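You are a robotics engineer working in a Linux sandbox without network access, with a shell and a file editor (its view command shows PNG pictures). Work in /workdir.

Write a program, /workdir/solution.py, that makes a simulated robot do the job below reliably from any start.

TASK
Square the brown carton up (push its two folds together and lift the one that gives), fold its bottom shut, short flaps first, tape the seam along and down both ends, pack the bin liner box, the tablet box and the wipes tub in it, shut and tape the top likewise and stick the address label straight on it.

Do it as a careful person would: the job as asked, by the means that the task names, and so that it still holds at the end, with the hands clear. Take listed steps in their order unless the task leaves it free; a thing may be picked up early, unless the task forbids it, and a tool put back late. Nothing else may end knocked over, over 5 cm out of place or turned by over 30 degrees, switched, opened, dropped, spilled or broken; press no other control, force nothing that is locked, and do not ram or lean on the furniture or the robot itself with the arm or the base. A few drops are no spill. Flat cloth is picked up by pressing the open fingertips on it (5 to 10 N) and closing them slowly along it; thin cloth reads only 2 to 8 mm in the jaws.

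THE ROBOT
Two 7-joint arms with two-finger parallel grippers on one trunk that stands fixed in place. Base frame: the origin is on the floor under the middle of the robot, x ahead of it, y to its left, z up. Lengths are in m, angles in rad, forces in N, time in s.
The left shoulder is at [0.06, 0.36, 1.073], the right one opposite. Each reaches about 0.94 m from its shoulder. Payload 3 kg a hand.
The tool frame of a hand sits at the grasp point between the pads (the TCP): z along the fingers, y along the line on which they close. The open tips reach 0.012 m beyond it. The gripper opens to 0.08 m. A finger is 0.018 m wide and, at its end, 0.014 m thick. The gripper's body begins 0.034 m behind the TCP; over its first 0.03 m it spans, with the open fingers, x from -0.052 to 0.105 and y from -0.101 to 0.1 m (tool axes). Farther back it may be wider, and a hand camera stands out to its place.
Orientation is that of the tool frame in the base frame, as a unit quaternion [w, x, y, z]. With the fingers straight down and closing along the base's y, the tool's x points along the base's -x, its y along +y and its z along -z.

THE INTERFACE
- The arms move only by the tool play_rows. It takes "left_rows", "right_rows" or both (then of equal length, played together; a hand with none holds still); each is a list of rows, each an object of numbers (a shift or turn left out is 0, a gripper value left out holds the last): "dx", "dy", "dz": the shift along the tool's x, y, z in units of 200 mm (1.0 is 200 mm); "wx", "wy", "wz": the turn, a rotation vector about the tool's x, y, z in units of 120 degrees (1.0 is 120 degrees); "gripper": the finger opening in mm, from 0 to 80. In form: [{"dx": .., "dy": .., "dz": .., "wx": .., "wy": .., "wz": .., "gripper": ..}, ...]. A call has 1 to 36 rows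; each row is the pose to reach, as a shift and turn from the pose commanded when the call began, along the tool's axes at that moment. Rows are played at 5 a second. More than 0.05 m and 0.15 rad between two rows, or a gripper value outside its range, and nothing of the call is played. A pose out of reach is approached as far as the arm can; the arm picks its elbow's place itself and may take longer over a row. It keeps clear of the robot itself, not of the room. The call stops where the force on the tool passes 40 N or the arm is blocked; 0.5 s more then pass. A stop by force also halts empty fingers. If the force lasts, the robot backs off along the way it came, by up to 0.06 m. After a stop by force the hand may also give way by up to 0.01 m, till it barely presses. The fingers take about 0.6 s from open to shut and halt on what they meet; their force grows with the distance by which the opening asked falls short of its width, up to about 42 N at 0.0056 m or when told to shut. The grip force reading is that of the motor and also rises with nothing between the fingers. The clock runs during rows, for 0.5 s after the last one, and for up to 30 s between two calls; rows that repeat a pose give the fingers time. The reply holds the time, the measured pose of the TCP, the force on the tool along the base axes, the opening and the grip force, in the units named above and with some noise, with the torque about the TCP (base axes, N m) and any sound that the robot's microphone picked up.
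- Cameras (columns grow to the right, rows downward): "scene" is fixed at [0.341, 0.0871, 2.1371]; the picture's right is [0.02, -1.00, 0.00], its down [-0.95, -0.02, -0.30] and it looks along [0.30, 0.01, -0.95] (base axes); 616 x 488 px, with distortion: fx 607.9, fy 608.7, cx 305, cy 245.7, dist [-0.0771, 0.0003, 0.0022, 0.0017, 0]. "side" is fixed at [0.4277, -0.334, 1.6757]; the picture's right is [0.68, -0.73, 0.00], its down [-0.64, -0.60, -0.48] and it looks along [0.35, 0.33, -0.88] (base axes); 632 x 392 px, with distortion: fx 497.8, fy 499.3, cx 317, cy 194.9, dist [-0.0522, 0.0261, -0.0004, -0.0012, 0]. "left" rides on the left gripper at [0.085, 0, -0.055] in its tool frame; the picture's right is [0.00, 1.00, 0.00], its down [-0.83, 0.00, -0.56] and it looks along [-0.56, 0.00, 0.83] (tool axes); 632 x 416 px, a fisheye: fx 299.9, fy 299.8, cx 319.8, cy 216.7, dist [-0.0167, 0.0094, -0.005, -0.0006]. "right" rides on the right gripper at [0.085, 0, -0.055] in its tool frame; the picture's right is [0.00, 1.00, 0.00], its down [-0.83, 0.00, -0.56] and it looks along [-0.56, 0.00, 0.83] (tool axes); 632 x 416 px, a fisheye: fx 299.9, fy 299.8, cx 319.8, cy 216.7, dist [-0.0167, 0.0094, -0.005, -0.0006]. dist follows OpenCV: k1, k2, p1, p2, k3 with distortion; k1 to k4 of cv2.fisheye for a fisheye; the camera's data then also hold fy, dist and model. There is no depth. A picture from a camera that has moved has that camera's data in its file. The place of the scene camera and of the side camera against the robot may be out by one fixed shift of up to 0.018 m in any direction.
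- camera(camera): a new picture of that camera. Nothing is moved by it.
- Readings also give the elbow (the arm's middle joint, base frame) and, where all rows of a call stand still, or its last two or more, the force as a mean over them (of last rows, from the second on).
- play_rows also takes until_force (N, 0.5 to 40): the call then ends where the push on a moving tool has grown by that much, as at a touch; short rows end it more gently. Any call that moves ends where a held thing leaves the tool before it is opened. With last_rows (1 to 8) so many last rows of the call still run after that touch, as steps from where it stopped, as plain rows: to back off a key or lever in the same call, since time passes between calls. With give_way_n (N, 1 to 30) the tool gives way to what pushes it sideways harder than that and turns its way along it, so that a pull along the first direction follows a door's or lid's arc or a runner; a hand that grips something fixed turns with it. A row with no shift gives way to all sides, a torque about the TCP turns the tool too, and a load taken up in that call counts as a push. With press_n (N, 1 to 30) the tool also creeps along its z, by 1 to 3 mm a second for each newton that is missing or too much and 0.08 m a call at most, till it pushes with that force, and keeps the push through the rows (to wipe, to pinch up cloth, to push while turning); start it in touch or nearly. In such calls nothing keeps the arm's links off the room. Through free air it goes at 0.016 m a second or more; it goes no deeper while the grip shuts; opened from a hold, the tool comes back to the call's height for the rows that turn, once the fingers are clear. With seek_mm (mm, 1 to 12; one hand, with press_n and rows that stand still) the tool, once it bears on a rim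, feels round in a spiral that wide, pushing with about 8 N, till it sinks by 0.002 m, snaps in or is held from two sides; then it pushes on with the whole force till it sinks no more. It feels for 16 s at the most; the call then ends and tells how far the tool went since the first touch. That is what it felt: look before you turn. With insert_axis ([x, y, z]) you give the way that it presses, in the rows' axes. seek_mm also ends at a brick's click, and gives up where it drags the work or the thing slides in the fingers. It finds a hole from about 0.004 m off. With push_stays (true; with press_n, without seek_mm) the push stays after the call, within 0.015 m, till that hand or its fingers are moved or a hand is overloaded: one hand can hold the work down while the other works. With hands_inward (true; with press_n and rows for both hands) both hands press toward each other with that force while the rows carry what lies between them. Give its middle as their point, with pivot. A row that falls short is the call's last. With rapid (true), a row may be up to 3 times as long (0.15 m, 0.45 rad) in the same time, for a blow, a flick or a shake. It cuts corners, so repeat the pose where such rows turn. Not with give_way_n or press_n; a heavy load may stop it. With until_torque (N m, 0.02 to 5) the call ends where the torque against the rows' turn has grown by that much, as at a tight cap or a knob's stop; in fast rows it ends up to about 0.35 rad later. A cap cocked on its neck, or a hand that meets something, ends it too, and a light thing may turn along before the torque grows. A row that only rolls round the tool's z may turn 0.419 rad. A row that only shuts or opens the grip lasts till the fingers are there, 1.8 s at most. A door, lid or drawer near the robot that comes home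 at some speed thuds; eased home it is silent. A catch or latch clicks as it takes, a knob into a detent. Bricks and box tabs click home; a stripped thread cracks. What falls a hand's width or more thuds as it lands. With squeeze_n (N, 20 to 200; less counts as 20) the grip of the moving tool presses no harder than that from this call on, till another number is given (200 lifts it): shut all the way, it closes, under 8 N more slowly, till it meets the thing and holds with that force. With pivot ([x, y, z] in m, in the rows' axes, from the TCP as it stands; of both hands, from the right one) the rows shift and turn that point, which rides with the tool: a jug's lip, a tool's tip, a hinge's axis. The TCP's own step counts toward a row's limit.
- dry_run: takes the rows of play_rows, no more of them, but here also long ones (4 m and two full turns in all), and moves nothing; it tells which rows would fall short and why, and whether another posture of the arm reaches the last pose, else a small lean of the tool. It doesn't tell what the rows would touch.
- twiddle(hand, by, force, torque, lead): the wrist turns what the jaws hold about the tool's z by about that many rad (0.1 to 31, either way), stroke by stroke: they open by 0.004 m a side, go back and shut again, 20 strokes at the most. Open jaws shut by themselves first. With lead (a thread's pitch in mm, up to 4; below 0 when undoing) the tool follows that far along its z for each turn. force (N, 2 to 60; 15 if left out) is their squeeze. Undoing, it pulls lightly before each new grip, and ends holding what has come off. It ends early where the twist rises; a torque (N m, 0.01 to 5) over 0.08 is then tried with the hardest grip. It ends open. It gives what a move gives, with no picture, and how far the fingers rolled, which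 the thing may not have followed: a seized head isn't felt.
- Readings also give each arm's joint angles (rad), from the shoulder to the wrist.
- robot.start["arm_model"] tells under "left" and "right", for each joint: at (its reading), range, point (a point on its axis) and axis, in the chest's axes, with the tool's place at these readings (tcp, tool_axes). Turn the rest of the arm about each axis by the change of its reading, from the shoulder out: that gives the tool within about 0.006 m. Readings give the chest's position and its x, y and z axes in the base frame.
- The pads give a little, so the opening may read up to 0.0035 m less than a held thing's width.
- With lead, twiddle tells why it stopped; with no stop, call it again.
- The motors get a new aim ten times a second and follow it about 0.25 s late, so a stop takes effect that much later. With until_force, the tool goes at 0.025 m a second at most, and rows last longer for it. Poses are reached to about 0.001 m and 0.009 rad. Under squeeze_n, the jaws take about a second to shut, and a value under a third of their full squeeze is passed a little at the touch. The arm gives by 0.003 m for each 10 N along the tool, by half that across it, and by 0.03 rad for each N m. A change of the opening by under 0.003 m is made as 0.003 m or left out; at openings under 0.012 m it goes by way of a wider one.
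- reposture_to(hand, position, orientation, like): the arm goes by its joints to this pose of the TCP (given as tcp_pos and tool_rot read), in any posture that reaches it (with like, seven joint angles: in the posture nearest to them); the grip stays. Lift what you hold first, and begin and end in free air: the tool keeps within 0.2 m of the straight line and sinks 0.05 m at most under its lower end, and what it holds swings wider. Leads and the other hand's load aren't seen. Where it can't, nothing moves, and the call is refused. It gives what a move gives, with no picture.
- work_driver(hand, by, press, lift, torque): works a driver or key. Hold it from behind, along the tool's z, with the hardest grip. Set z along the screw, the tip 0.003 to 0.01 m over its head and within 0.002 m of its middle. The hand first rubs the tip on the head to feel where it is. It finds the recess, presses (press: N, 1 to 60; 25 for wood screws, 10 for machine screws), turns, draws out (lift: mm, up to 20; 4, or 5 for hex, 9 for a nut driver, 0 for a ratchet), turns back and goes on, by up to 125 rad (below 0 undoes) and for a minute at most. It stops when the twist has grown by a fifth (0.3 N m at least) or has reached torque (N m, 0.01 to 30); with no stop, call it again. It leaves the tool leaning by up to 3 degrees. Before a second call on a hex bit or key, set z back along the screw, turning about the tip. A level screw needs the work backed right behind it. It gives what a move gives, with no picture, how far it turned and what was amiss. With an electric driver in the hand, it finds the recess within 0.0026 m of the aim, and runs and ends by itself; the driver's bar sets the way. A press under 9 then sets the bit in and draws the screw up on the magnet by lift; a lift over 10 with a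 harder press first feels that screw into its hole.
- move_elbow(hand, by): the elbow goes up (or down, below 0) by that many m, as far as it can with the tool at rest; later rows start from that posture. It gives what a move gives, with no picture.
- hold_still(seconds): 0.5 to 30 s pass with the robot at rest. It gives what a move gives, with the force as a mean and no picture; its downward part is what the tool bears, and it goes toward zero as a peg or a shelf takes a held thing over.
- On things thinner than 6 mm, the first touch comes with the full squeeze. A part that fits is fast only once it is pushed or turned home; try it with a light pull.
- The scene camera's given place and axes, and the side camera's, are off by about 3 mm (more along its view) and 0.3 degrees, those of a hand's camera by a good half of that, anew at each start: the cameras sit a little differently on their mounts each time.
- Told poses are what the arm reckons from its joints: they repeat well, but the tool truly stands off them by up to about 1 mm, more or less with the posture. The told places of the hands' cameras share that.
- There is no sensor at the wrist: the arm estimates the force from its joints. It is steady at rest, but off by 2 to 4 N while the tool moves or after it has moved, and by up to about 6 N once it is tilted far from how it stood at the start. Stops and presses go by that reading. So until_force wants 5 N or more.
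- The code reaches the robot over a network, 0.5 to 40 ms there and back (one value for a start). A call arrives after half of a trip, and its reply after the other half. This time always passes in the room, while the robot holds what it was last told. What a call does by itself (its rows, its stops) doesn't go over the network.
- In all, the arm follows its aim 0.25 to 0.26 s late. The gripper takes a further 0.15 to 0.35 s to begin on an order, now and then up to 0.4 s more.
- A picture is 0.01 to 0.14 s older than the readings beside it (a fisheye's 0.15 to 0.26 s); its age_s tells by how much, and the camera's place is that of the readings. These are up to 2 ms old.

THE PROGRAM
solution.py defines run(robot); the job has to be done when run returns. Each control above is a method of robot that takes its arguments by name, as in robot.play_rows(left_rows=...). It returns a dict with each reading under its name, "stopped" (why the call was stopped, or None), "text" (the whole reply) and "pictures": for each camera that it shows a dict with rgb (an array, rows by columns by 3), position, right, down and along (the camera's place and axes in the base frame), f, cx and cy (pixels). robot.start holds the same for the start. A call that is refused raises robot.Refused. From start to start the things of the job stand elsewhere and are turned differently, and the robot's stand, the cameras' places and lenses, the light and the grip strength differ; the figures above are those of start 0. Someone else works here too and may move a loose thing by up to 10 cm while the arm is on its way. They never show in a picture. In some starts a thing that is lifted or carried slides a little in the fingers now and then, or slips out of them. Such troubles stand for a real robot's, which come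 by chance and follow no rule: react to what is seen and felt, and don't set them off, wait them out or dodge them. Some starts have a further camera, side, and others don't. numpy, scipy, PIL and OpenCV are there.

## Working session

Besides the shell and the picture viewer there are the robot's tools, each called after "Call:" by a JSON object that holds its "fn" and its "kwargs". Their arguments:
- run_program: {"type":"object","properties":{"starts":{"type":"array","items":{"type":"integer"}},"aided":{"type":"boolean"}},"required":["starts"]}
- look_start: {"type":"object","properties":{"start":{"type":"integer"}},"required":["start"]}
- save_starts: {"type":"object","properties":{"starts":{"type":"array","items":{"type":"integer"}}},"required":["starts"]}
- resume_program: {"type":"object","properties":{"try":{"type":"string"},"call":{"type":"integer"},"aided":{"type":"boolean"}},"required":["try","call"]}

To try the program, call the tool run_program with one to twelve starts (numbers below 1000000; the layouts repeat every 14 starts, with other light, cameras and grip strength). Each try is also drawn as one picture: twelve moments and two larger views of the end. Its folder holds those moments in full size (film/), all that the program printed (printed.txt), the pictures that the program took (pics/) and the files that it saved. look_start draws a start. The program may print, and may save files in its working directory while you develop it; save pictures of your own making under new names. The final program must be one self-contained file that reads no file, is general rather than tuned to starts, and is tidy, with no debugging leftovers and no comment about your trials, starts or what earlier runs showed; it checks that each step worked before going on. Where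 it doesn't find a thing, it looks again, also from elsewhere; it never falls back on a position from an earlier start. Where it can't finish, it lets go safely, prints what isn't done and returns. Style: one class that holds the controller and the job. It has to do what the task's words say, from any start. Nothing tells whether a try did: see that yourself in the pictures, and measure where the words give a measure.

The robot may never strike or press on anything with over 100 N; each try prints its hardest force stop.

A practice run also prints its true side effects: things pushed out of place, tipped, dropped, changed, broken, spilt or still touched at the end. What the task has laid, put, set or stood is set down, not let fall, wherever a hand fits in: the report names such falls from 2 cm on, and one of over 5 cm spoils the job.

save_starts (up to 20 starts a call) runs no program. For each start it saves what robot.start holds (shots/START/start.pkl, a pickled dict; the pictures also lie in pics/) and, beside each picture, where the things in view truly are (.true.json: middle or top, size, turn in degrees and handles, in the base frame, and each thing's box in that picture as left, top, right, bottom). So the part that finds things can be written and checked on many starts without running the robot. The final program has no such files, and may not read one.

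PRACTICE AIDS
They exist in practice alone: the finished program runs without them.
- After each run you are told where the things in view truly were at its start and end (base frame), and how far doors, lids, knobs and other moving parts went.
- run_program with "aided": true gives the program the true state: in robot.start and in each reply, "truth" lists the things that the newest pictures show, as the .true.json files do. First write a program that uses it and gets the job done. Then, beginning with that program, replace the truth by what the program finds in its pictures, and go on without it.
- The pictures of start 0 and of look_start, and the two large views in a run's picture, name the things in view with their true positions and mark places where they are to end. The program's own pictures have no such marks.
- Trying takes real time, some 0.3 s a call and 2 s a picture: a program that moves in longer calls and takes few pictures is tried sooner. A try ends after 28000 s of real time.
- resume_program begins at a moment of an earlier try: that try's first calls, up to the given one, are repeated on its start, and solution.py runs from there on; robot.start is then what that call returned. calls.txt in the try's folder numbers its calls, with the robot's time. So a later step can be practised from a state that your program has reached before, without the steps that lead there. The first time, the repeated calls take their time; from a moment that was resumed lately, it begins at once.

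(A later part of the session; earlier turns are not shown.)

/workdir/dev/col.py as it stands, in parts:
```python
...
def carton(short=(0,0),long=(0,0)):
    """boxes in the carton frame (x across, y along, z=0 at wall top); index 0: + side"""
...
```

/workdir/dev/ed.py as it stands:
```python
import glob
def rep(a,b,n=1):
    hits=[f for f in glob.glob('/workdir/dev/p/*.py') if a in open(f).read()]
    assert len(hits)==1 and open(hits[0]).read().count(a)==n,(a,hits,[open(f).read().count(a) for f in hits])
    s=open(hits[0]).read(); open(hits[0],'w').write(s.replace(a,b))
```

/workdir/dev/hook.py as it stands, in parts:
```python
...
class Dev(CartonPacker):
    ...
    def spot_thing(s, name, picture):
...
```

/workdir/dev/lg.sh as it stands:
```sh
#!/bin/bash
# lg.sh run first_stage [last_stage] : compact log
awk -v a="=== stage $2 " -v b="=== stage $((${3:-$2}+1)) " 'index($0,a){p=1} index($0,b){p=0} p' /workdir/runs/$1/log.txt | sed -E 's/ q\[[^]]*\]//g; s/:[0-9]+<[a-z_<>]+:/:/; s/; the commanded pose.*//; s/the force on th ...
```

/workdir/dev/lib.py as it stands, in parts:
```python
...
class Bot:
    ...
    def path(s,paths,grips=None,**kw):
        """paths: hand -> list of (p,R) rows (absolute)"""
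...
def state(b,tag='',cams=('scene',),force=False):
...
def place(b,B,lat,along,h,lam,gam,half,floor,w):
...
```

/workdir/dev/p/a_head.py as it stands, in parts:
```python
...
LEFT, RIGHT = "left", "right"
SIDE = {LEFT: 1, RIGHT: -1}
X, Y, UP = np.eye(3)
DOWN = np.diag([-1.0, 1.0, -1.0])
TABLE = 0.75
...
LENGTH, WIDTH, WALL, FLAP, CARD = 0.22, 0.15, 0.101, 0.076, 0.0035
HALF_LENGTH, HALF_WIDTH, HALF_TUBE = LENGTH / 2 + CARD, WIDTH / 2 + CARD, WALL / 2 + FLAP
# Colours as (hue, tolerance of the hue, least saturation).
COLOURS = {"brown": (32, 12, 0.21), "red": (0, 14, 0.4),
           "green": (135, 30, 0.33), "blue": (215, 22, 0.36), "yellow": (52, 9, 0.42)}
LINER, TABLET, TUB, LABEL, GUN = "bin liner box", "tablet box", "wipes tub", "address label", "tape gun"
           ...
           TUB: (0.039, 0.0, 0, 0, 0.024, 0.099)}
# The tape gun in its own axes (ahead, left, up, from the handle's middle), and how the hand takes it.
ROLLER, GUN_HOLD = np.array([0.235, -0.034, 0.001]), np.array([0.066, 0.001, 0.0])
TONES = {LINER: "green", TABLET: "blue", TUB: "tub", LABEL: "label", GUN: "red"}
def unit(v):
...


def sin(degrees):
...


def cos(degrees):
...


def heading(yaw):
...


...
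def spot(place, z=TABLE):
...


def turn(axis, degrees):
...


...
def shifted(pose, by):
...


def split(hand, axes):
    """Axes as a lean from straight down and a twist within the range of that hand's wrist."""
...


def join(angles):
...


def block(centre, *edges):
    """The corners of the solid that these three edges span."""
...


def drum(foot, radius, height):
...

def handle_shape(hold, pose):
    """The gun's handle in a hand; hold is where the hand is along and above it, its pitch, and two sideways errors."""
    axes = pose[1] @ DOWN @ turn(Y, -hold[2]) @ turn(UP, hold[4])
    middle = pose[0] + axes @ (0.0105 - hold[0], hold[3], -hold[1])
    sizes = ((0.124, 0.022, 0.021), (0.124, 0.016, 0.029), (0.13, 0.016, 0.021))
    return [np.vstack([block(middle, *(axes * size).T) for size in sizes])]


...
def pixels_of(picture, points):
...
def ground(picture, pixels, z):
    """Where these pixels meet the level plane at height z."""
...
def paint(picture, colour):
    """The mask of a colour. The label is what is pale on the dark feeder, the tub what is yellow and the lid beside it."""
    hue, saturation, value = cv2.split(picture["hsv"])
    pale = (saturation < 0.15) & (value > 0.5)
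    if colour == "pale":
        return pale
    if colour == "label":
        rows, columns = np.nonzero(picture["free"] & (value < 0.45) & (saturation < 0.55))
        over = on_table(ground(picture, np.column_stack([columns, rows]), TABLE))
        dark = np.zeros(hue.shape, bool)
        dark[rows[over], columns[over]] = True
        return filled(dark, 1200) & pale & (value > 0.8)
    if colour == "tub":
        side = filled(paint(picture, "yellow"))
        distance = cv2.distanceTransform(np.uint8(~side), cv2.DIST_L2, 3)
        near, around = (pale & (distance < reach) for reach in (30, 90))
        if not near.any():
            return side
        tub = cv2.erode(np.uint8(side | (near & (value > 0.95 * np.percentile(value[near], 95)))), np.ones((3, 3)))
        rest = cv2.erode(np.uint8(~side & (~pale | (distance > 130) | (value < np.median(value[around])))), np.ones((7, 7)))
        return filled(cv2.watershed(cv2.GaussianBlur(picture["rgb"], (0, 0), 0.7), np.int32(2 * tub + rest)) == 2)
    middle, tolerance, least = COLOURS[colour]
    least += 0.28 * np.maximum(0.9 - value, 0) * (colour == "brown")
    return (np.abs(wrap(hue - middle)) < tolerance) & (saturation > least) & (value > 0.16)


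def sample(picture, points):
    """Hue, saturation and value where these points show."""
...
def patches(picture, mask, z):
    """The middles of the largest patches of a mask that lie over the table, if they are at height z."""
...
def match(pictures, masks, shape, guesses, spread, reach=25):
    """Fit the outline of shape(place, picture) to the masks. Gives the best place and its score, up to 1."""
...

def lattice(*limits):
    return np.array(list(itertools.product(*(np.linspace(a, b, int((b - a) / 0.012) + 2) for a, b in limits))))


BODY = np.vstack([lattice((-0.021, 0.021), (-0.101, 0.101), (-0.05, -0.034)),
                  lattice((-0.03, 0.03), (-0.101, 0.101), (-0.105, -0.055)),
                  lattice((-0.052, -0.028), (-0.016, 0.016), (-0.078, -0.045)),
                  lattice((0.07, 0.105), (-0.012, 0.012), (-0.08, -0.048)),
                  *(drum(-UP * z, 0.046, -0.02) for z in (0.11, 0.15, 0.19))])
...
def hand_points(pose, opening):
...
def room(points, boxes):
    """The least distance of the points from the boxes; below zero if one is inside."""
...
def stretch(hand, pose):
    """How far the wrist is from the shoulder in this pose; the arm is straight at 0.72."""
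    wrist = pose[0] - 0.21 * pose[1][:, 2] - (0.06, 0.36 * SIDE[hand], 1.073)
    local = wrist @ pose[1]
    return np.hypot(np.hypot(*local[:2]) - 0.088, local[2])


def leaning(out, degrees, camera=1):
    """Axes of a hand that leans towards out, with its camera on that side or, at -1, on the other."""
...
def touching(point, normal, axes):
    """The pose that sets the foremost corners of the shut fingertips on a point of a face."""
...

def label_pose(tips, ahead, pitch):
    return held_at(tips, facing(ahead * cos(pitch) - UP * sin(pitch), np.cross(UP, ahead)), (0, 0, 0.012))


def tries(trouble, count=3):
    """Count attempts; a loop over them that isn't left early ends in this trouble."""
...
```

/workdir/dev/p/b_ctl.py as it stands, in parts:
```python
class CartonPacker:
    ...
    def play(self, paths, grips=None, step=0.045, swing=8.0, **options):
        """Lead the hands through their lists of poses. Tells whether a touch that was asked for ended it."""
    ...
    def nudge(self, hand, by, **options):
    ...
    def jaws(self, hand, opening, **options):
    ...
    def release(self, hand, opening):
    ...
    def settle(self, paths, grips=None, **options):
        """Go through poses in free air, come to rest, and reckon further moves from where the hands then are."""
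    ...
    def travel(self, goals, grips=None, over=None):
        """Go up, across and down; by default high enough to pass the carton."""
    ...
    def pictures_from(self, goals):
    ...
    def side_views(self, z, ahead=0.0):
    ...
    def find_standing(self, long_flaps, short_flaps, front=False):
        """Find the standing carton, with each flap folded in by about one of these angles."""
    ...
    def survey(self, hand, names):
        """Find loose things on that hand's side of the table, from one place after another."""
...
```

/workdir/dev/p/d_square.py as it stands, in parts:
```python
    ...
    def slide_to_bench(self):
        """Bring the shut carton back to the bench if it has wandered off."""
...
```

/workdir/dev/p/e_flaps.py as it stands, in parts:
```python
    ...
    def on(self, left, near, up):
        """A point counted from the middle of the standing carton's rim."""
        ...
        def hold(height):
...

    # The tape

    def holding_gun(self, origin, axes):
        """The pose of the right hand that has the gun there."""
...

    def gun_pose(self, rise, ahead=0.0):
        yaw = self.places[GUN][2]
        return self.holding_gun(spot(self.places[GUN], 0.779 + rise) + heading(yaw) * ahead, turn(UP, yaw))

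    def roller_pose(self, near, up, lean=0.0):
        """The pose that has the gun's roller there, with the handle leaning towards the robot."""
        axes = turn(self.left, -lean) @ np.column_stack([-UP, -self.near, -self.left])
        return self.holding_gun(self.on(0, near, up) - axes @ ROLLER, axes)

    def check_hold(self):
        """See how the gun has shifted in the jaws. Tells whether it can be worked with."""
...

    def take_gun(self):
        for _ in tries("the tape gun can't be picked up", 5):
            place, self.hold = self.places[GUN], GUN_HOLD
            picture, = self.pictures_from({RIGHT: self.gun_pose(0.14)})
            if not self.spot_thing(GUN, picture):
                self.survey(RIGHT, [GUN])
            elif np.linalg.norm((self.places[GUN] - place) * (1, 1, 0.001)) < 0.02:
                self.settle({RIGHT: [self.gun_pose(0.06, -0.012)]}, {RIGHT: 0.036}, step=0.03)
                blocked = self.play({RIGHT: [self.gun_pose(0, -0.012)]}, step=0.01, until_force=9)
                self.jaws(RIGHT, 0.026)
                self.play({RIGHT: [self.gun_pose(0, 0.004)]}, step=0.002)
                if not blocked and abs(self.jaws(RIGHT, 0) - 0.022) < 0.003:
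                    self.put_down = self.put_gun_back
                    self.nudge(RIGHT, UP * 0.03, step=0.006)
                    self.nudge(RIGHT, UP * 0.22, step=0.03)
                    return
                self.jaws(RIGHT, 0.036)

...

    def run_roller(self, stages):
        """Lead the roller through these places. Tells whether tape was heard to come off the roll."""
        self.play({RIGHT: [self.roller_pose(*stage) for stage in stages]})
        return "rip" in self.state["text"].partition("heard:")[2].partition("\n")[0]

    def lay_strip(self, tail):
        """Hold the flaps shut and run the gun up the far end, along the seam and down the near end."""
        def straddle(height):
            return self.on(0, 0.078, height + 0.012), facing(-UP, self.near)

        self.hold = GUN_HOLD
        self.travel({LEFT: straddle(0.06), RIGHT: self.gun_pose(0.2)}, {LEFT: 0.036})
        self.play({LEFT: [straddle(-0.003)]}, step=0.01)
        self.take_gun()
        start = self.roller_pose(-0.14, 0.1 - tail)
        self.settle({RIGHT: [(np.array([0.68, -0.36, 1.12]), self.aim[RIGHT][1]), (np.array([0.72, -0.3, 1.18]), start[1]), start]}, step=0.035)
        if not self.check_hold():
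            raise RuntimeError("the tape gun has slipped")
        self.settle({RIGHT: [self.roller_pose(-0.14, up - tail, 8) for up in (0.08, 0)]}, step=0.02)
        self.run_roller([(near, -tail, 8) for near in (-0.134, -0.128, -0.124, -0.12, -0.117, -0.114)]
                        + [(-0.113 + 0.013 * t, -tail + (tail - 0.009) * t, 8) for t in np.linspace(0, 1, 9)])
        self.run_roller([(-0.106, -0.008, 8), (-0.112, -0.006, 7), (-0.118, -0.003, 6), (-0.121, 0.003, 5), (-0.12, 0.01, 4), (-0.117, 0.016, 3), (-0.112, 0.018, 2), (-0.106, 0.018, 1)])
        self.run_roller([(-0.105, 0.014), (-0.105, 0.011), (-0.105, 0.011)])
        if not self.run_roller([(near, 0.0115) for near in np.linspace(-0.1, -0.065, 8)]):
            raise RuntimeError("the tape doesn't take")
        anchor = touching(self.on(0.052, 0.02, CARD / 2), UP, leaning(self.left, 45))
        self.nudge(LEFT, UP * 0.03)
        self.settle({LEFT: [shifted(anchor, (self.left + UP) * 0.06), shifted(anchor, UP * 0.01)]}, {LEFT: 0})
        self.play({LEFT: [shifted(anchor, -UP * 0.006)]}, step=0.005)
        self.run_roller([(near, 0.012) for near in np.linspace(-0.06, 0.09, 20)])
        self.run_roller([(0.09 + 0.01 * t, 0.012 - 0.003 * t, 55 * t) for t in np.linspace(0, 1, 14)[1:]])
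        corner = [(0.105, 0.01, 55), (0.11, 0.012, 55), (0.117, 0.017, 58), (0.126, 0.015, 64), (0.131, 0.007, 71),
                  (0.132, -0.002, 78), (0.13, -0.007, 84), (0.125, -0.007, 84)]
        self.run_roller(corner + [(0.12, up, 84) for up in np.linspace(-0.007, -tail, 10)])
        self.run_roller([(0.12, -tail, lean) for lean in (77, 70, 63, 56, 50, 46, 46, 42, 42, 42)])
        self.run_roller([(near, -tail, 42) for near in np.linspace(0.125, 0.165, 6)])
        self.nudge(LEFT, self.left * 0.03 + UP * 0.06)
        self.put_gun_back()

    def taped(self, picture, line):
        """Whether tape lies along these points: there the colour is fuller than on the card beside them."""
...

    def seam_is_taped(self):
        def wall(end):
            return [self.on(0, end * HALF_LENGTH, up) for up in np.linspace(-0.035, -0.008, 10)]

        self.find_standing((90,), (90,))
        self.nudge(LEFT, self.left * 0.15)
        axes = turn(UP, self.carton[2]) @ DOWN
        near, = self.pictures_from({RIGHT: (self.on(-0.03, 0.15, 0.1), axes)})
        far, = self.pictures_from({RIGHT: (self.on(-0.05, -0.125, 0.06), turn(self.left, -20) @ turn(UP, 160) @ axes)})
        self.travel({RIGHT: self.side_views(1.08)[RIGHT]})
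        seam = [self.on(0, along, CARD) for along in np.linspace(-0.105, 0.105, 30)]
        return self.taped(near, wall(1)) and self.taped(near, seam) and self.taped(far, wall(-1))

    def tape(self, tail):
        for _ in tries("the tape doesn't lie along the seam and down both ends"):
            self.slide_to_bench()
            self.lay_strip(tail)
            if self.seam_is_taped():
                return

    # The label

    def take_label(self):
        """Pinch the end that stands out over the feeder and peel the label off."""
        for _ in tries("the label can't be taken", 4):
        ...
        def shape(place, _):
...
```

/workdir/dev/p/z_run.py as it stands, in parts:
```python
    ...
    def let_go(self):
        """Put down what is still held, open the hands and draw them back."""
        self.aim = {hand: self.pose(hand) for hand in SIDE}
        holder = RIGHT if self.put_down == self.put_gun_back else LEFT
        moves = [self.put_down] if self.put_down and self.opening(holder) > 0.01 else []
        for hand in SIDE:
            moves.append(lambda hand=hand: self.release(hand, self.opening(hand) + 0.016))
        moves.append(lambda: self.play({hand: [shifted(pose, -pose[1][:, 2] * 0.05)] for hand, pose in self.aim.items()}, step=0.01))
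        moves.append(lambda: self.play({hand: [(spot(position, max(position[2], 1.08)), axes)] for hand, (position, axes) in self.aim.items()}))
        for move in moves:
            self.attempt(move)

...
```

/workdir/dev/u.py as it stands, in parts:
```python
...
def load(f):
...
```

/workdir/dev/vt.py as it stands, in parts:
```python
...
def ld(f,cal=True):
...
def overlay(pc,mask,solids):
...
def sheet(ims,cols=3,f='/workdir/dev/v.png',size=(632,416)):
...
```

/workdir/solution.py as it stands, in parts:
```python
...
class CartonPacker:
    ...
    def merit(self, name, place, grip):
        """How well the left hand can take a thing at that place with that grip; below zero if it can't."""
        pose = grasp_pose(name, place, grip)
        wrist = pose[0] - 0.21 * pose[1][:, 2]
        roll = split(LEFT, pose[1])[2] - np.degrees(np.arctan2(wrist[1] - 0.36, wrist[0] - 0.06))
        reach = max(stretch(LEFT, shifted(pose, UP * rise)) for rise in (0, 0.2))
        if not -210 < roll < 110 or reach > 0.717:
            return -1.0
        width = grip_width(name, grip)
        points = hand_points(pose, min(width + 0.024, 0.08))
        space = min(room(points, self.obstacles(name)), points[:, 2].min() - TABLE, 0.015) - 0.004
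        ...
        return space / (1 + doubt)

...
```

```bash
cd /workdir/dev; dev=1; ./lg.sh 060_start45 8 | sed -n '/169 t428/,/177 /p' | cut -c1-130; ls ../runs/060_start45/*.pkl | tail -9 | xargs -n1 basename | tr '\n' ' '; python3 -c "
from vt import *
ims=[]
for n in ('060_start45/c155','060_start45/c171'):
    pc,T=ld(n); ims.append(pc['rgb'][116:416,120:520])
sheet(ims,2,size=(600,450))
"
```

```text
169 t428 lay_strip:1121  |l [639 29 998] F[0.1 -1.6 1.9] w0.0 g18 T[0.19 -0.06 -0.15]
170 t436 put_gun_back:1098  |r [804 -451 1000] F[-0.9 -0.7 -2.9] w21.9 g24 T[-0.19 0.10 0.11]
171 t438 put_gun_back:1098  |r [804 -451 880] F[0.3 -0.4 -3.7] w21.9 g23 T[-0.39 0.30 0.16]
   HOLD True [71.4 -0.2 -9.5] sc 0.99
173 t442 put_gun_back:1098  |r [807 -450 791] F[-0.3 -0.5 -2.3] w21.9 g23 T[-0.25 0.31 0.03]
174 t444 put_gun_back:1098  |r [808 -449 780] F[-2.5 -0.1 2.4] w21.9 g23 T[-0.31 0.01 0.10]
     >> stopped in row 6 (right hand): touch
175 t445 jaws:474  |r [808 -449 780] F[-1.1 -0.9 2.0] w35.9 g0 T[-0.05 -0.16 0.07]
176 t446 put_gun_back:1098  |r [806 -449 880] F[0.3 -1.3 1.3] w35.9 g0 T[0.03 0.07 0.21]
177 t450 travel:523  |l [661 115 1088] F[1.1 -1.4 2.7] w79.9 g0 T[0.23 0.03 -0.05] |r [661 -225 1086] F[-1.5 -2.0 0.7] w79.9 g0 T[
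c141_right.pkl c145_right.pkl c155_right.pkl c172_right.pkl c178_left.pkl c179_right.pkl c182_right.pkl c184_right.pkl stage8.pkl Traceback (most recent call last):
  File "<string>", line 5, in <module>
    pc,T=ld(n); ims.append(pc['rgb'][116:416,120:520])
         ~~^^^
  File "/workdir/dev/vt.py", line 10, in ld
    d=raw(f); t=d.get('truth') or []; t=t['things'] if isinstance(t,dict) else t
  File "/workdir/dev/vt.py", line 6, in raw
    d=pickle.load(open(glob.glob(f if f.startswith('/') else f'/workdir/runs/{f}*')[0],'rb'))
                       ~~~~~~~~~~~~~~~~~~~~~~~~~~~~~~~~~~~~~~~~~~~~~~~~~~~~~~~~~~~~^^^
IndexError: list index out of range
```

View /workdir/dev/v.png

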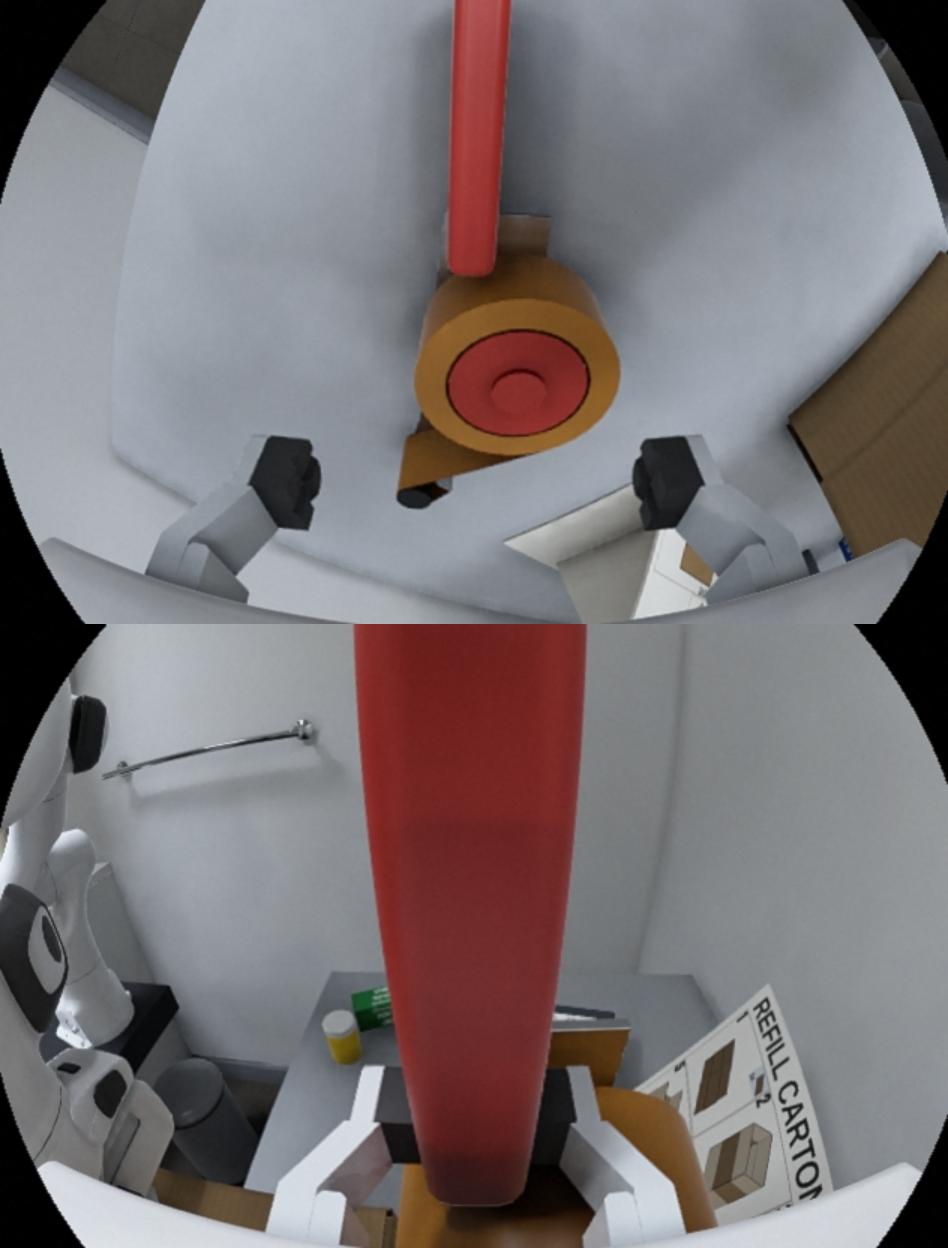

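```bash
cd /workdir/dev; rm v.png; python3 -c "
from vt import *
ims=[]
for n in ('060_start45/c155','060_start45/c172'):
    pc,T=ld(n); ims.append(pc['rgb'][176:416,160:480])
sheet(ims,2,size=(560,420))
"
```

```text
(no output)
```

View /workdir/dev/v.png

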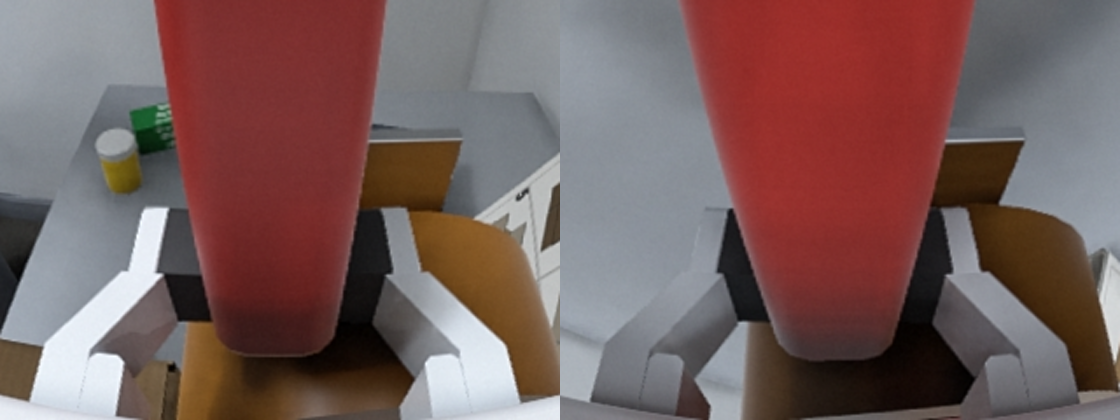

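```bash
cd /workdir/dev; for s in 43 45 46; do echo == $s; grep -A200 "left the tool" ../runs/056_start$s/log.txt | grep -E "pic right (survey|take_gun)" | awk '{printf $1" "}'; echo; done; python3 - <<'E'
import json,glob
for f in sorted(glob.glob('/workdir/shots/*/pics/*scene.true.json'), key=lambda f:int(f.split('/')[3]))[:14]:
    t=json.load(open(f)); t=t['things'] if isinstance(t,dict) else t
    for x in t:
        if x['name']=='leaflet': print(f.split('/')[3], x['centre'], x['size'], x['yaw'], x['tilt'], x.get('foot_top_z'))
E
```

```text
== 43
140 142 
== 45
247 
== 46
173 175 177 179 181 192 194 196 198 200 
```

```bash
cd /workdir/dev; rm -f v.png; ls ../shots | head -30 | tr '\n' ' '; grep -l leaflet ../shots/*/pics/*.json ../shots/*/*.json 2>/dev/null | head -3; python3 - <<'E'
from vt import *
ims=[]
for n in ('056_start43/c140','056_start45/c247','056_start46/c175','056_start46/c177'):
    pc,T=ld(n); ims.append(pc['rgb']); print(T.get('red tape gun'), T.get('leaflet'))
sheet(ims,2,size=(632,416))
E
```

```text
0 1 10 11 12 13 2 3 4 5 6 7 8 9 None None
{'name': 'red tape gun', 'centre': [0.852, -0.455, 0.779], 'size': [0.307, 0.125, 0.058], 'yaw': 44.0, 'tilt': 0, 'foot_top_z': [0.75, 0.808], 'handles': [[0.797, -0.533, 0.779]]} None
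None None
None None
```

View /workdir/dev/v.png

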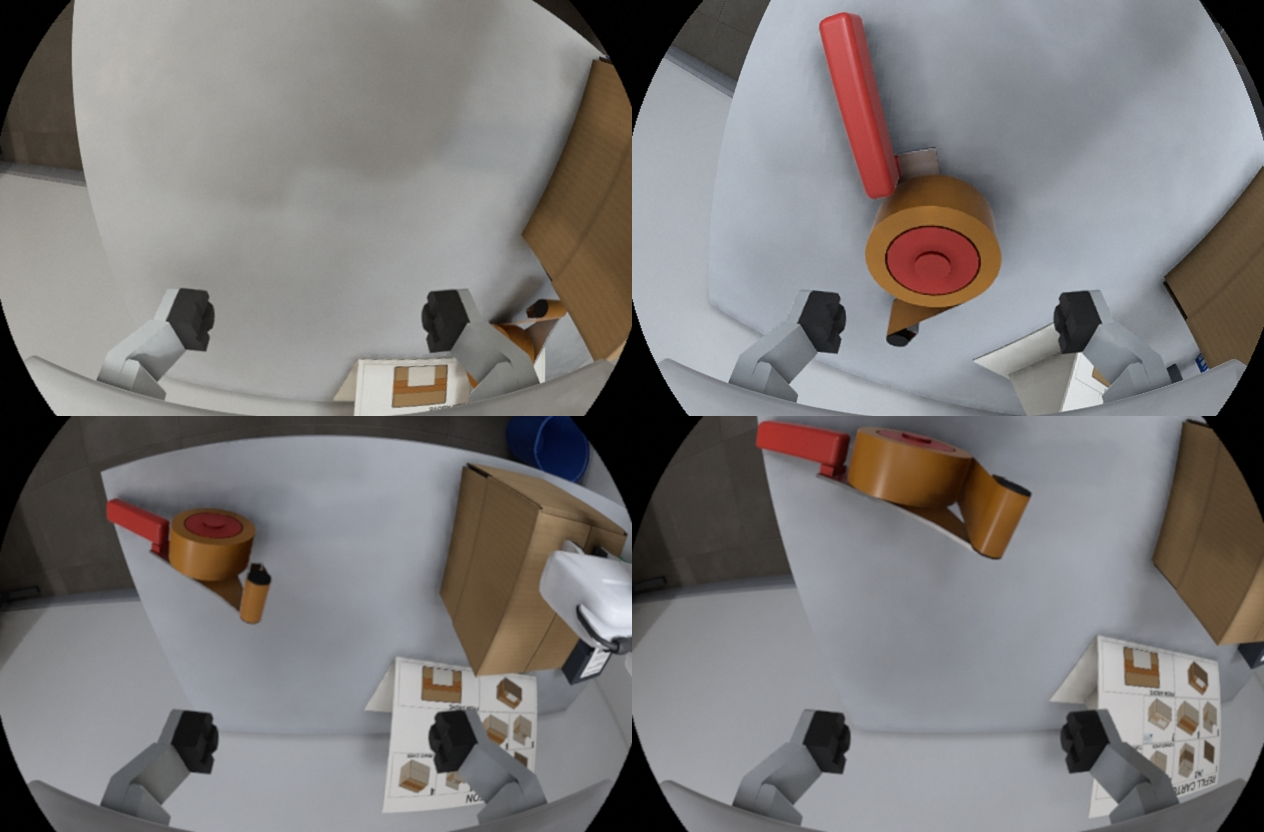

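```bash
cd /workdir/dev; ls ../shots/0 ../shots/0/pics | tr '\n' ' '; python3 - <<'E'
from vt import *
pc,T=ld('056_start46/c175'); print(ground(pc,[(103,54),(150,184),(195,284),(400,318),(397,242),(365,293),(300,20)],TABLE))
pc,T=ld('056_start45/c247'); print(ground(pc,[(80,300),(88,100),(343,360),(440,325)],TABLE))
pc,T=ld('056_start43/c140'); print(ground(pc,[(75,100),(100,250),(358,360)],TABLE))
import json
for i in range(14):
    for f in glob.glob(f'/workdir/shots/{i}/**/*.true.json',recursive=True):
        t=json.load(open(f)); t=t['things'] if isinstance(t,dict) else t
        l=[x for x in t if 'leaf' in x['name']]
        if l: print(i,l[0]); break
E
grep -h -o "leaflet[^;]*" ../runs/*/printed.txt 2>/dev/null | head -3
```

```text
../shots/0: pics start.pkl  ../shots/0/pics: 000_left.json 000_left.png 000_left.true.json 000_right.json 000_right.png 000_right.true.json 000_scene.json 000_scene.png 000_scene.true.json 000_side.json 000_side.png 000_side.true.json [[ 0.5372 -0.6412  0.75  ]
 [ 0.7842 -0.6281  0.75  ]
 [ 1.0909 -0.633   0.75  ]
 [ 1.2548 -0.0982  0.75  ]
 [ 0.9333 -0.171   0.75  ]
 [ 1.1143 -0.2155  0.75  ]
 [ 0.539  -0.3445  0.75  ]]
[[ 1.2194 -0.6408  0.75  ]
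 [ 0.8744 -0.6633  0.75  ]
 [ 1.0513 -0.233   0.75  ]
 [ 0.9082 -0.1728  0.75  ]]
[[ 0.6939 -0.6474  0.75  ]
 [ 0.8833 -0.659   0.75  ]
 [ 1.0437 -0.2882  0.75  ]]
leaflet'))
leaflet'))
leaflet'))
```

```bash
cd /workdir/dev; python3 - <<'E'
from vt import *
for f in sorted(glob.glob('/workdir/runs/05[2-6]_start*/log.txt')):
    d=f.split('/')[3]
    ls=[l for l in open(f) if 'pic right take_gun' in l]
    if not ls: continue
    pc,T=ld(f'{d}/c{int(ls[0].split()[0]):03d}'); g=pc['d']['places'][GUN]
    c=spot(g,.808)+heading(g[2])*.126+heading(g[2]+90)*.025
    ring=[c+heading(a)*.045 for a in range(0,360,20)]; side=[c+heading(g[2]+180+a)*.053-UP*.025 for a in range(-70,-30,5)]
    m=paint(pc,'brown')&pc['free']; m[:, :480]=False
    print(d,'top',np.median(sample(pc,ring),1),'side',np.median(sample(pc,side),1),'carton sat',np.percentile(pc['hsv'][m][:,1],[50,95]) if m.any() else None)
E
```

```text
054_start42 top [30.9918  0.7276  0.9913] side [36.6789  0.0784  0.7531] carton sat [0.477  0.5046]
055_start42 top [31.0048  0.7291  0.9838] side [24.6046  0.3501  0.8171] carton sat [0.4863 0.5038]
056_start43 top [31.8574  0.7     0.9822] side [217.941    0.0428   0.7865] carton sat [0.4899 0.5194]
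056_start44 top [31.2377  0.6997  0.9918] side [207.1688   0.02     0.5826] carton sat [0.4497 0.6757]
056_start45 top [30.9728  0.6957  0.9267] side [242.1874   0.0095   0.6921] carton sat [0.4495 0.4724]
056_start46 top [30.7666  0.709   0.9671] side [22.9064  0.2036  0.7872] carton sat [0.4827 0.5112]
```

```bash
cd /workdir/dev; python3 - <<'E'
s=open('p/e_flaps.py').read()
a=s.index('\n    # The tape\n'); b=s.index('\n    # The label\n')
open('p/e_flaps.py','w').write(s[:a]); open('p/f_tape.py','w').write(s[a:b]); open('p/g_label.py','w').write(s[b:])
from ed import rep
rep('''COLOURS = {"brown": (32, 12, 0.21), "red": (0, 14, 0.4),
''','''COLOURS = {"brown": (32, 12, 0.21), "amber": (32, 12, 0.57), "red": (0, 14, 0.4),
''')
rep('''    least += 0.28 * np.maximum(0.9 - value, 0) * (colour == "brown")''','''    least += 0.28 * np.maximum(0.9 - value, 0) * (colour in ("brown", "amber"))''')
rep('''# The tape gun in its own axes (ahead, left, up, from the handle's middle), and how the hand takes it.
ROLLER, GUN_HOLD = np.array([0.235, -0.034, 0.001]), np.array([0.066, 0.001, 0.0])''','''# The tape gun in its own axes (ahead, left, up, from the handle's middle), and how the hand takes it.
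ROLLER, ROLL, GUN_HOLD = np.array([(0.235, -0.034, 0.001), (0.126, 0.025, 0.0), (0.058, 0.001, 0.0)])''')
rep('''def handle_shape(hold, pose):''','''def gun_frame(place):
    """The origin and axes of the gun lying anyhow; place holds that origin and a rotation vector."""
    return place[:3], Rotation.from_rotvec(place[3:], degrees=True).as_matrix()


def gun_shape(place):
    """The gun's handle, its roll and the tape from there to the roller."""
    origin, axes = gun_frame(place)
    parts = [block(X * 0.005, X * 0.13, Y * 0.021, UP * 0.029), drum(ROLL - UP * 0.025, 0.053, 0.053),
             np.vstack([drum(ROLLER - UP * 0.025, 0.012, 0.048), drum(ROLL + heading(42) * 0.05 - UP * 0.025, 0, 0.05)])]
    return [origin + part @ axes.T for part in parts]


def handle_shape(hold, pose):''')
rep('''def lattice(*limits):''','''def match_gun(pictures):
    """Try the gun in every attitude wherever red shows in several pictures, and fit the likeliest."""
    def votes(masks, points):
        count = 0
        for picture, mask in zip(pictures, masks):
            columns, rows = pixels_of(picture, points.reshape(-1, 3)).astype(int).T
            blurred = cv2.GaussianBlur(np.float32(mask & picture["free"]), (0, 0), 4)
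            count += blurred[rows.clip(0, mask.shape[0] - 1), columns.clip(0, mask.shape[1] - 1)]
        return count.reshape(points.shape[:-1])

    reds, ambers = ([paint(picture, colour) for picture in pictures] for colour in ("red", "amber"))
    middles = np.array([point for z in np.arange(0.76, 1.02, 0.015) for p, red in zip(pictures, reds) for point in patches(p, red, z)])
    if not middles.size:
        return None, 0.0
    turns = Rotation.from_euler("xyz", list(itertools.product(range(0, 360, 30), range(-80, 81, 16), range(0, 360, 12))), degrees=True)
    handle, rim = (turns.as_matrix() @ part.T for part in (np.outer(np.linspace(-0.05, 0.05, 5), X),
                                                           np.vstack([drum(ROLL, 0.044, 0)[:30:6], ROLLER])))
    guesses = []
    for middle in middles[np.argsort(-votes(reds, middles))[:10]]:
        worth = votes(reds, middle + handle.swapaxes(1, 2)).mean(1) + votes(ambers, middle + rim.swapaxes(1, 2)).mean(1)
        guesses += [(worth[i], *middle, *turns[i].as_rotvec(degrees=True)) for i in np.argsort(-worth)[:3]]
    return match(pictures, [red | amber for red, amber in zip(reds, ambers)], lambda place, _: gun_shape(place),
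                 [guess[1:] for guess in sorted(guesses)[-8:]], np.array([0.02] * 3 + [15] * 3))


def lattice(*limits):''')
E
python3 - <<'E'
import sys; sys.path.insert(0,'/workdir/dev')
from vt import *
ims=[]
for names in (['056_start46/c175','056_start46/c177','056_start46/c179'],):
    ps=[ld(n)[0] for n in names]; t=time.time(); pl,sc=match_gun(ps); print(pl,sc,time.time()-t); print(gun_frame(pl)[1])
    ims+=[overlay(p,paint(p,'red')|paint(p,'amber'),gun_shape(pl)) for p in ps]
sheet(ims,3,size=(500,330))
E
```

```text
[  0.6184  -0.5851   0.7775 -71.6287 -69.3278  35.2827] 0.6537388480935595 2.397602081298828
[[ 0.312   0.2435 -0.9184]
 [ 0.8857  0.2751  0.3739]
 [ 0.3437 -0.9301 -0.1298]]
```

View /workdir/dev/v.png

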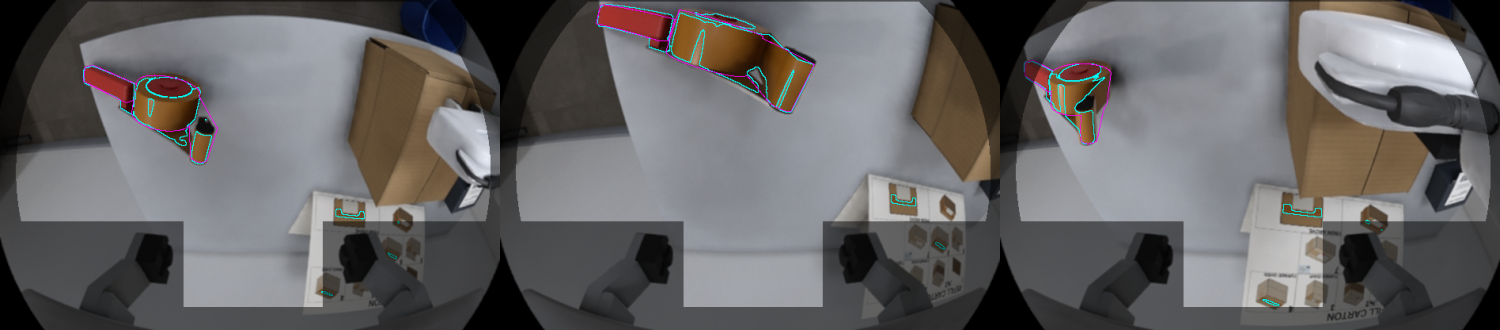

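```bash
cd /workdir/dev; python3 - <<'E'
from ed import rep
rep('''    """The gun's handle, its roll and the tape from there to the roller."""
    origin, axes = gun_frame(place)
    parts = [block(X * 0.005, X * 0.13, Y * 0.021, UP * 0.029), drum(ROLL - UP * 0.025, 0.053, 0.053),
             np.vstack([drum(ROLLER - UP * 0.025, 0.012, 0.048), drum(ROLL + heading(42) * 0.05 - UP * 0.025, 0, 0.05)])]
''','''    """The gun's handle, roll and roller."""
    origin, axes = gun_frame(place)
    parts = [block(X * 0.005, X * 0.13, Y * 0.021, UP * 0.029), drum(ROLL - UP * 0.025, 0.053, 0.053),
             drum(ROLLER - UP * 0.025, 0.012, 0.048)]
''')
rep('''    """How far the wrist is from the shoulder in this pose; the arm is straight at 0.72."""
    wrist = pose[0] - 0.21 * pose[1][:, 2] - (0.06, 0.36 * SIDE[hand], 1.073)
    local = wrist @ pose[1]
    return np.hypot(np.hypot(*local[:2]) - 0.088, local[2])
''','''    """How far the wrist is from the shoulder: the arm is straight at 0.72. Gives 1 if the wrist can't turn so far."""
    wrist = pose[0] - 0.21 * pose[1][:, 2] - (0.06, 0.36 * SIDE[hand], 1.073)
    roll = SIDE[hand] * (split(hand, pose[1])[2] - np.degrees(np.arctan2(wrist[1], wrist[0])))
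    local = wrist @ pose[1]
    return np.hypot(np.hypot(*local[:2]) - 0.088, local[2]) if -210 < roll < 110 else 1.0
''')
rep('''        wrist = pose[0] - 0.21 * pose[1][:, 2]
        roll = split(LEFT, pose[1])[2] - np.degrees(np.arctan2(wrist[1] - 0.36, wrist[0] - 0.06))
        reach = max(stretch(LEFT, shifted(pose, UP * rise)) for rise in (0, 0.2))
        if not -210 < roll < 110 or reach > 0.717:
''','''        reach = max(stretch(LEFT, shifted(pose, UP * rise)) for rise in (0, 0.2))
        if reach > 0.717:
''')
rep('''def label_pose(tips''','''def gun_grips(home):
    """Ways to take a fallen gun: the hand's pose in the gun's axes, the opening, a cost, and where to set it down.

    Lying flat it goes straight home; upside down it is stood on its edge; from its edge it is tipped flat.
    """
    level = turn(UP, home[2])
    for pitch, tilt, along in itertools.product((-15, 0, 15), range(-30, 31, 10), (0.055, 0.025)):
        axes, cost = turn(Y, pitch) @ DOWN, abs(pitch) / 20 + (tilt / 12) ** 2 + (along < 0.04)
        yield (X * along, turn(X, tilt) @ axes), 0.045, cost, (spot(home, 0.779) + level[:, 0] * along, level @ axes)
        if along < 0.04:
            yield (X * along, turn(X, tilt + 180) @ axes), 0.045, cost, (np.array([0.7, -0.42, 0.895]), turn(Y, -42) @ join((90, 0, -90)))
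    for yaw, tilt, side in itertools.product(range(0, 360, 10), (-12, 0, 12), (1, -1)):
        axes = turn(UP, yaw) @ turn(X, tilt + 90 * side) @ DOWN
        yield (ROLL - axes[:, 2] * 0.028, axes), 0.08, (tilt / 8) ** 2, (np.array([0.74, -0.42, 0.83]), turn(X, 45 * side) @ DOWN)


def label_pose(tips''')
rep('''        self.hold = GUN_HOLD
        self.put_down = None
''','''        self.hold = GUN_HOLD
        self.gun_home = None
        self.put_down = None
''')
rep('''        moves.append(lambda: self.play({hand: [(spot(position, max(position[2], 1.08)), axes)] for hand, (position, axes) in self.aim.items()}))
''','''        moves.append(lambda: self.travel({hand: (np.array([0.58, 0.33 * side, 1.1]), DOWN) for hand, side in SIDE.items()}, over=1.1))
''')
s=open('p/f_tape.py').read()
a=s.index('    def gun_pose('); b=s.index('    def roller_pose(')
s=s[:a]+'''    def gun_pose(self, rise):
        return self.holding_gun(spot(self.places[GUN], 0.779 + rise), turn(UP, self.places[GUN][2]))

    def swing_poses(self):
        """From the gun lying flat to the gun hanging head down beside the carton, all close over the table."""
        return [self.gun_pose(0.03)] + [(np.array([0.74, -0.38, 0.78 + 0.189 * sin(dive) + 0.029 * cos(dive)]),
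                                         turn(UP, -90) @ turn(Y, dive + self.hold[2]) @ DOWN) for dive in range(0, 91, 15)]

'''+s[b:]
a=s.index('    def take_gun('); b=s.index('    def run_roller(')
s=s[:a]+'''    def find_gun(self):
        """The origin and axes of the gun, however it lies."""
        pictures = []
        for x, y, twist in ((0.6, -0.44, 0), (0.72, -0.5, 60), (0.76, -0.27, 90), (0.66, -0.12, 0)):
            pictures += self.pictures_from({RIGHT: (np.array([x, y, 1.1]), turn(UP, twist) @ leaning(-X, 5))})
        place, score = match_gun(pictures)
        if score < 0.4:
            raise RuntimeError("the tape gun isn't found")
        return gun_frame(place)

    def gun_merit(self, gun, pose, opening):
        """How well the right hand can take the fallen gun in this pose; below zero if it can't."""
        reach, lean = stretch(RIGHT, pose), np.degrees(np.arccos(-pose[1][2, 2]))
        if reach > 0.717 or lean > 70:
            return -1.0
        points = hand_points(pose, opening)
        local = (points[:len(BODY)] - gun[0]) @ gun[1]
        local[:, 2] = np.abs(local[:, 2])
        space = min(room(points, [(spot(self.carton), self.carton[2], HALF_LENGTH, HALF_WIDTH, self.top + 0.05 - TABLE)]),
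                    room(local, [(X * 0.005, 0, 0.065, 0.011, 0.013), (ROLL, 0, 0.045, 0.045, 0.027)]), points[:, 2].min() - TABLE, 0.01)
        beyond = np.minimum(points[:, 0] - 0.87 - 0.34 * (points[:, 2] - TABLE), points[:, 1] + 0.27).max()
        return space / (1 + lean / 30 + 60 * max(reach - 0.69, 0) + 100 * max(beyond, 0))

    def recover_gun(self):
        """Bring a gun that has slipped out of the hand back to lie flat at its place."""
        for _ in tries("the tape gun can't be put back", 7):
            origin, axes = gun = self.find_gun()
            grips = [((origin + axes @ grip[0], axes @ grip[1]), *rest) for grip, *rest in gun_grips(self.gun_home)]
            pose, opening, _, goal = max(grips, key=lambda grip: self.gun_merit(gun, *grip[:2]) / (1 + grip[2]))
            if self.gun_merit(gun, pose, opening) < 0:
                raise RuntimeError("the tape gun lies where it can't be taken")
            self.travel({RIGHT: shifted(pose, -pose[1][:, 2] * 0.06)}, {RIGHT: opening})
            if self.play({RIGHT: [pose]}, step=0.01, until_force=9) or self.jaws(RIGHT, 0) < 0.018:
                self.jaws(RIGHT, opening)
                self.nudge(RIGHT, -pose[1][:, 2] * 0.07, step=0.02)
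                continue
            self.nudge(RIGHT, UP * 0.03, step=0.006)
            beside = pose[0][1] < self.carton[1] - 0.17
            self.travel({RIGHT: shifted(goal, UP * 0.06)}, over=pose[0][2] + 0.06 if beside else self.top + 0.17)
            self.play({RIGHT: [shifted(goal, -UP * 0.02)]}, step=0.005, until_force=8)
            self.jaws(RIGHT, opening)
            self.nudge(RIGHT, -goal[1][:, 2] * 0.09, step=0.01)
            if axes[:, 2] @ pose[1][:, 2] < -0.5:
                self.places[GUN], self.gun_home = self.gun_home, None
                return

    def take_gun(self):
        self.gun_home = self.places[GUN]
        for _ in tries("the tape gun can't be picked up", 4):
            place, self.hold = self.places[GUN], GUN_HOLD
            picture, = self.pictures_from({RIGHT: self.gun_pose(0.14)})
            if not self.spot_thing(GUN, picture):
                self.survey(RIGHT, [GUN])
            elif np.linalg.norm((self.places[GUN] - place) * (1, 1, 0.001)) < 0.02:
                self.settle({RIGHT: [self.gun_pose(0.06)]}, {RIGHT: 0.036}, step=0.03)
                blocked = self.play({RIGHT: [self.gun_pose(0)]}, step=0.01, until_force=9)
                if not blocked and abs(self.jaws(RIGHT, 0) - 0.022) < 0.003:
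                    self.gun_home, self.put_down = self.places[GUN], self.put_gun_back
                    self.settle({RIGHT: [self.gun_pose(0.005), self.gun_pose(0.015), *self.swing_poses()]})
                    return
                self.jaws(RIGHT, 0.036)

    def put_gun_back(self):
        position, axes = self.aim[RIGHT]
        offset = position - self.on(0, 0, 0)
        clear = position + unit(offset) * 0.025
        self.play({RIGHT: [(clear, axes), (clear - self.left * max(offset @ self.left + 0.14, 0), axes), *self.swing_poses()[::-1]]})
        self.play({RIGHT: [self.gun_pose(-0.01)]}, step=0.005, until_force=9)
        self.release(RIGHT, 0.036)
        self.gun_home = None
        self.nudge(RIGHT, UP * 0.1)

'''+s[b:]
a=s.index('        start = self.roller_pose(-0.14, 0.1 - tail)'); b=s.index('        anchor = touching(')
s=s[:a]+'''        if not self.check_hold():
            raise RuntimeError("the tape gun has slipped")
        way = [shifted(self.roller_pose(-0.14, -tail, 8), -self.left * 0.14)]
        wall = [(near, -tail, 8) for near in (-0.136, -0.133, -0.127, -0.121, -0.116)]
        wall += [(-0.113 + 0.013 * t, -tail + (tail - 0.009) * t, 8) for t in np.linspace(0, 1, 9)]
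        corner = [(-0.108, -0.008, 8), (-0.116, -0.004, 6), (-0.121, 0.004, 5), (-0.119, 0.014, 3), (-0.111, 0.018, 1),
                  (-0.105, 0.016), (-0.105, 0.011), (-0.105, 0.011)]
        self.play({RIGHT: way + [self.roller_pose(*stage) for stage in wall + corner]})
        if "snap" in self.heard() or "rip" not in self.heard():
            raise RuntimeError("the tape doesn't take")
        self.run_roller([(near, 0.0115) for near in np.linspace(-0.1, -0.065, 8)])
'''+s[b:]
s=s.replace('''        """Lead the roller through these places. Tells whether tape was heard to come off the roll."""
        self.play({RIGHT: [self.roller_pose(*stage) for stage in stages]})
        return "rip" in self.state["text"].partition("heard:")[2].partition("\\n")[0]
''','''        self.play({RIGHT: [self.roller_pose(*stage) for stage in stages]})

    def heard(self):
        return self.state["text"].partition("heard:")[2].partition("\\n")[0]
''')
s=s.replace('''        self.run_roller([(near, -tail, 42) for near in np.linspace(0.125, 0.165, 6)])
        self.nudge(LEFT, self.left * 0.03 + UP * 0.06)
        self.put_gun_back()
''','''        self.put_gun_back()
        self.nudge(LEFT, self.left * 0.03 + UP * 0.06)
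''')
a=s.index('    def seam_is_taped(')
s=s[:a]+'''    def seam_is_taped(self):
        def wall(end):
            return [self.on(0, end * HALF_LENGTH, up) for up in np.linspace(-0.035, -0.008, 10)]

        self.find_standing((52, 90), (90,))
        if min(self.carton[4:6]) < 78:
            return False
        self.nudge(LEFT, self.left * 0.15)
        axes = turn(UP, self.carton[2]) @ DOWN
        near, = self.pictures_from({RIGHT: (self.on(-0.03, 0.15, 0.1), axes)})
        far, = self.pictures_from({RIGHT: (self.on(-0.05, -0.125, 0.06), turn(self.left, -20) @ turn(UP, 160) @ axes)})
        self.travel({RIGHT: self.side_views(1.08)[RIGHT]})
        seam = [self.on(0, along, CARD) for along in np.linspace(-0.105, 0.105, 30)]
        return self.taped(near, wall(1)) and self.taped(near, seam) and self.taped(far, wall(-1))

    def tape(self, tail):
        for _ in tries("the tape doesn't lie along the seam and down both ends", 4):
            if self.gun_home is not None:
                self.recover_gun()
            self.slide_to_bench()
            if self.seam_is_taped():
                return
            self.lay_strip(tail)
'''
open('p/f_tape.py','w').write(s)
E
python3 - <<'E'
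import sys; sys.path.insert(0,'/workdir/dev')
from vt import *
print(join((90,0,-90)), turn(UP,-90)@turn(Y,90)@DOWN, turn(Y,-42)@join((90,0,-90)), sep='\n')
for side in (1,-1): print(turn(X,90*side)@DOWN, turn(X,45*side)@DOWN,sep='\n')
E
```

```text
[[-0.  1.  0.]
 [ 0.  0.  1.]
 [ 1.  0. -0.]]
[[-0.  1. -0.]
 [ 0.  0.  1.]
 [ 1.  0. -0.]]
[[-0.6691  0.7431  0.    ]
 [ 0.      0.      1.    ]
 [ 0.7431  0.6691 -0.    ]]
[[-1.  0.  0.]
 [ 0.  0.  1.]
 [ 0.  1. -0.]]
[[-1.      0.      0.    ]
 [ 0.      0.7071  0.7071]
 [ 0.      0.7071 -0.7071]]
[[-1.  0.  0.]
 [ 0.  0. -1.]
 [ 0. -1. -0.]]
[[-1.      0.      0.    ]
 [ 0.      0.7071 -0.7071]
 [ 0.     -0.7071 -0.7071]]
```

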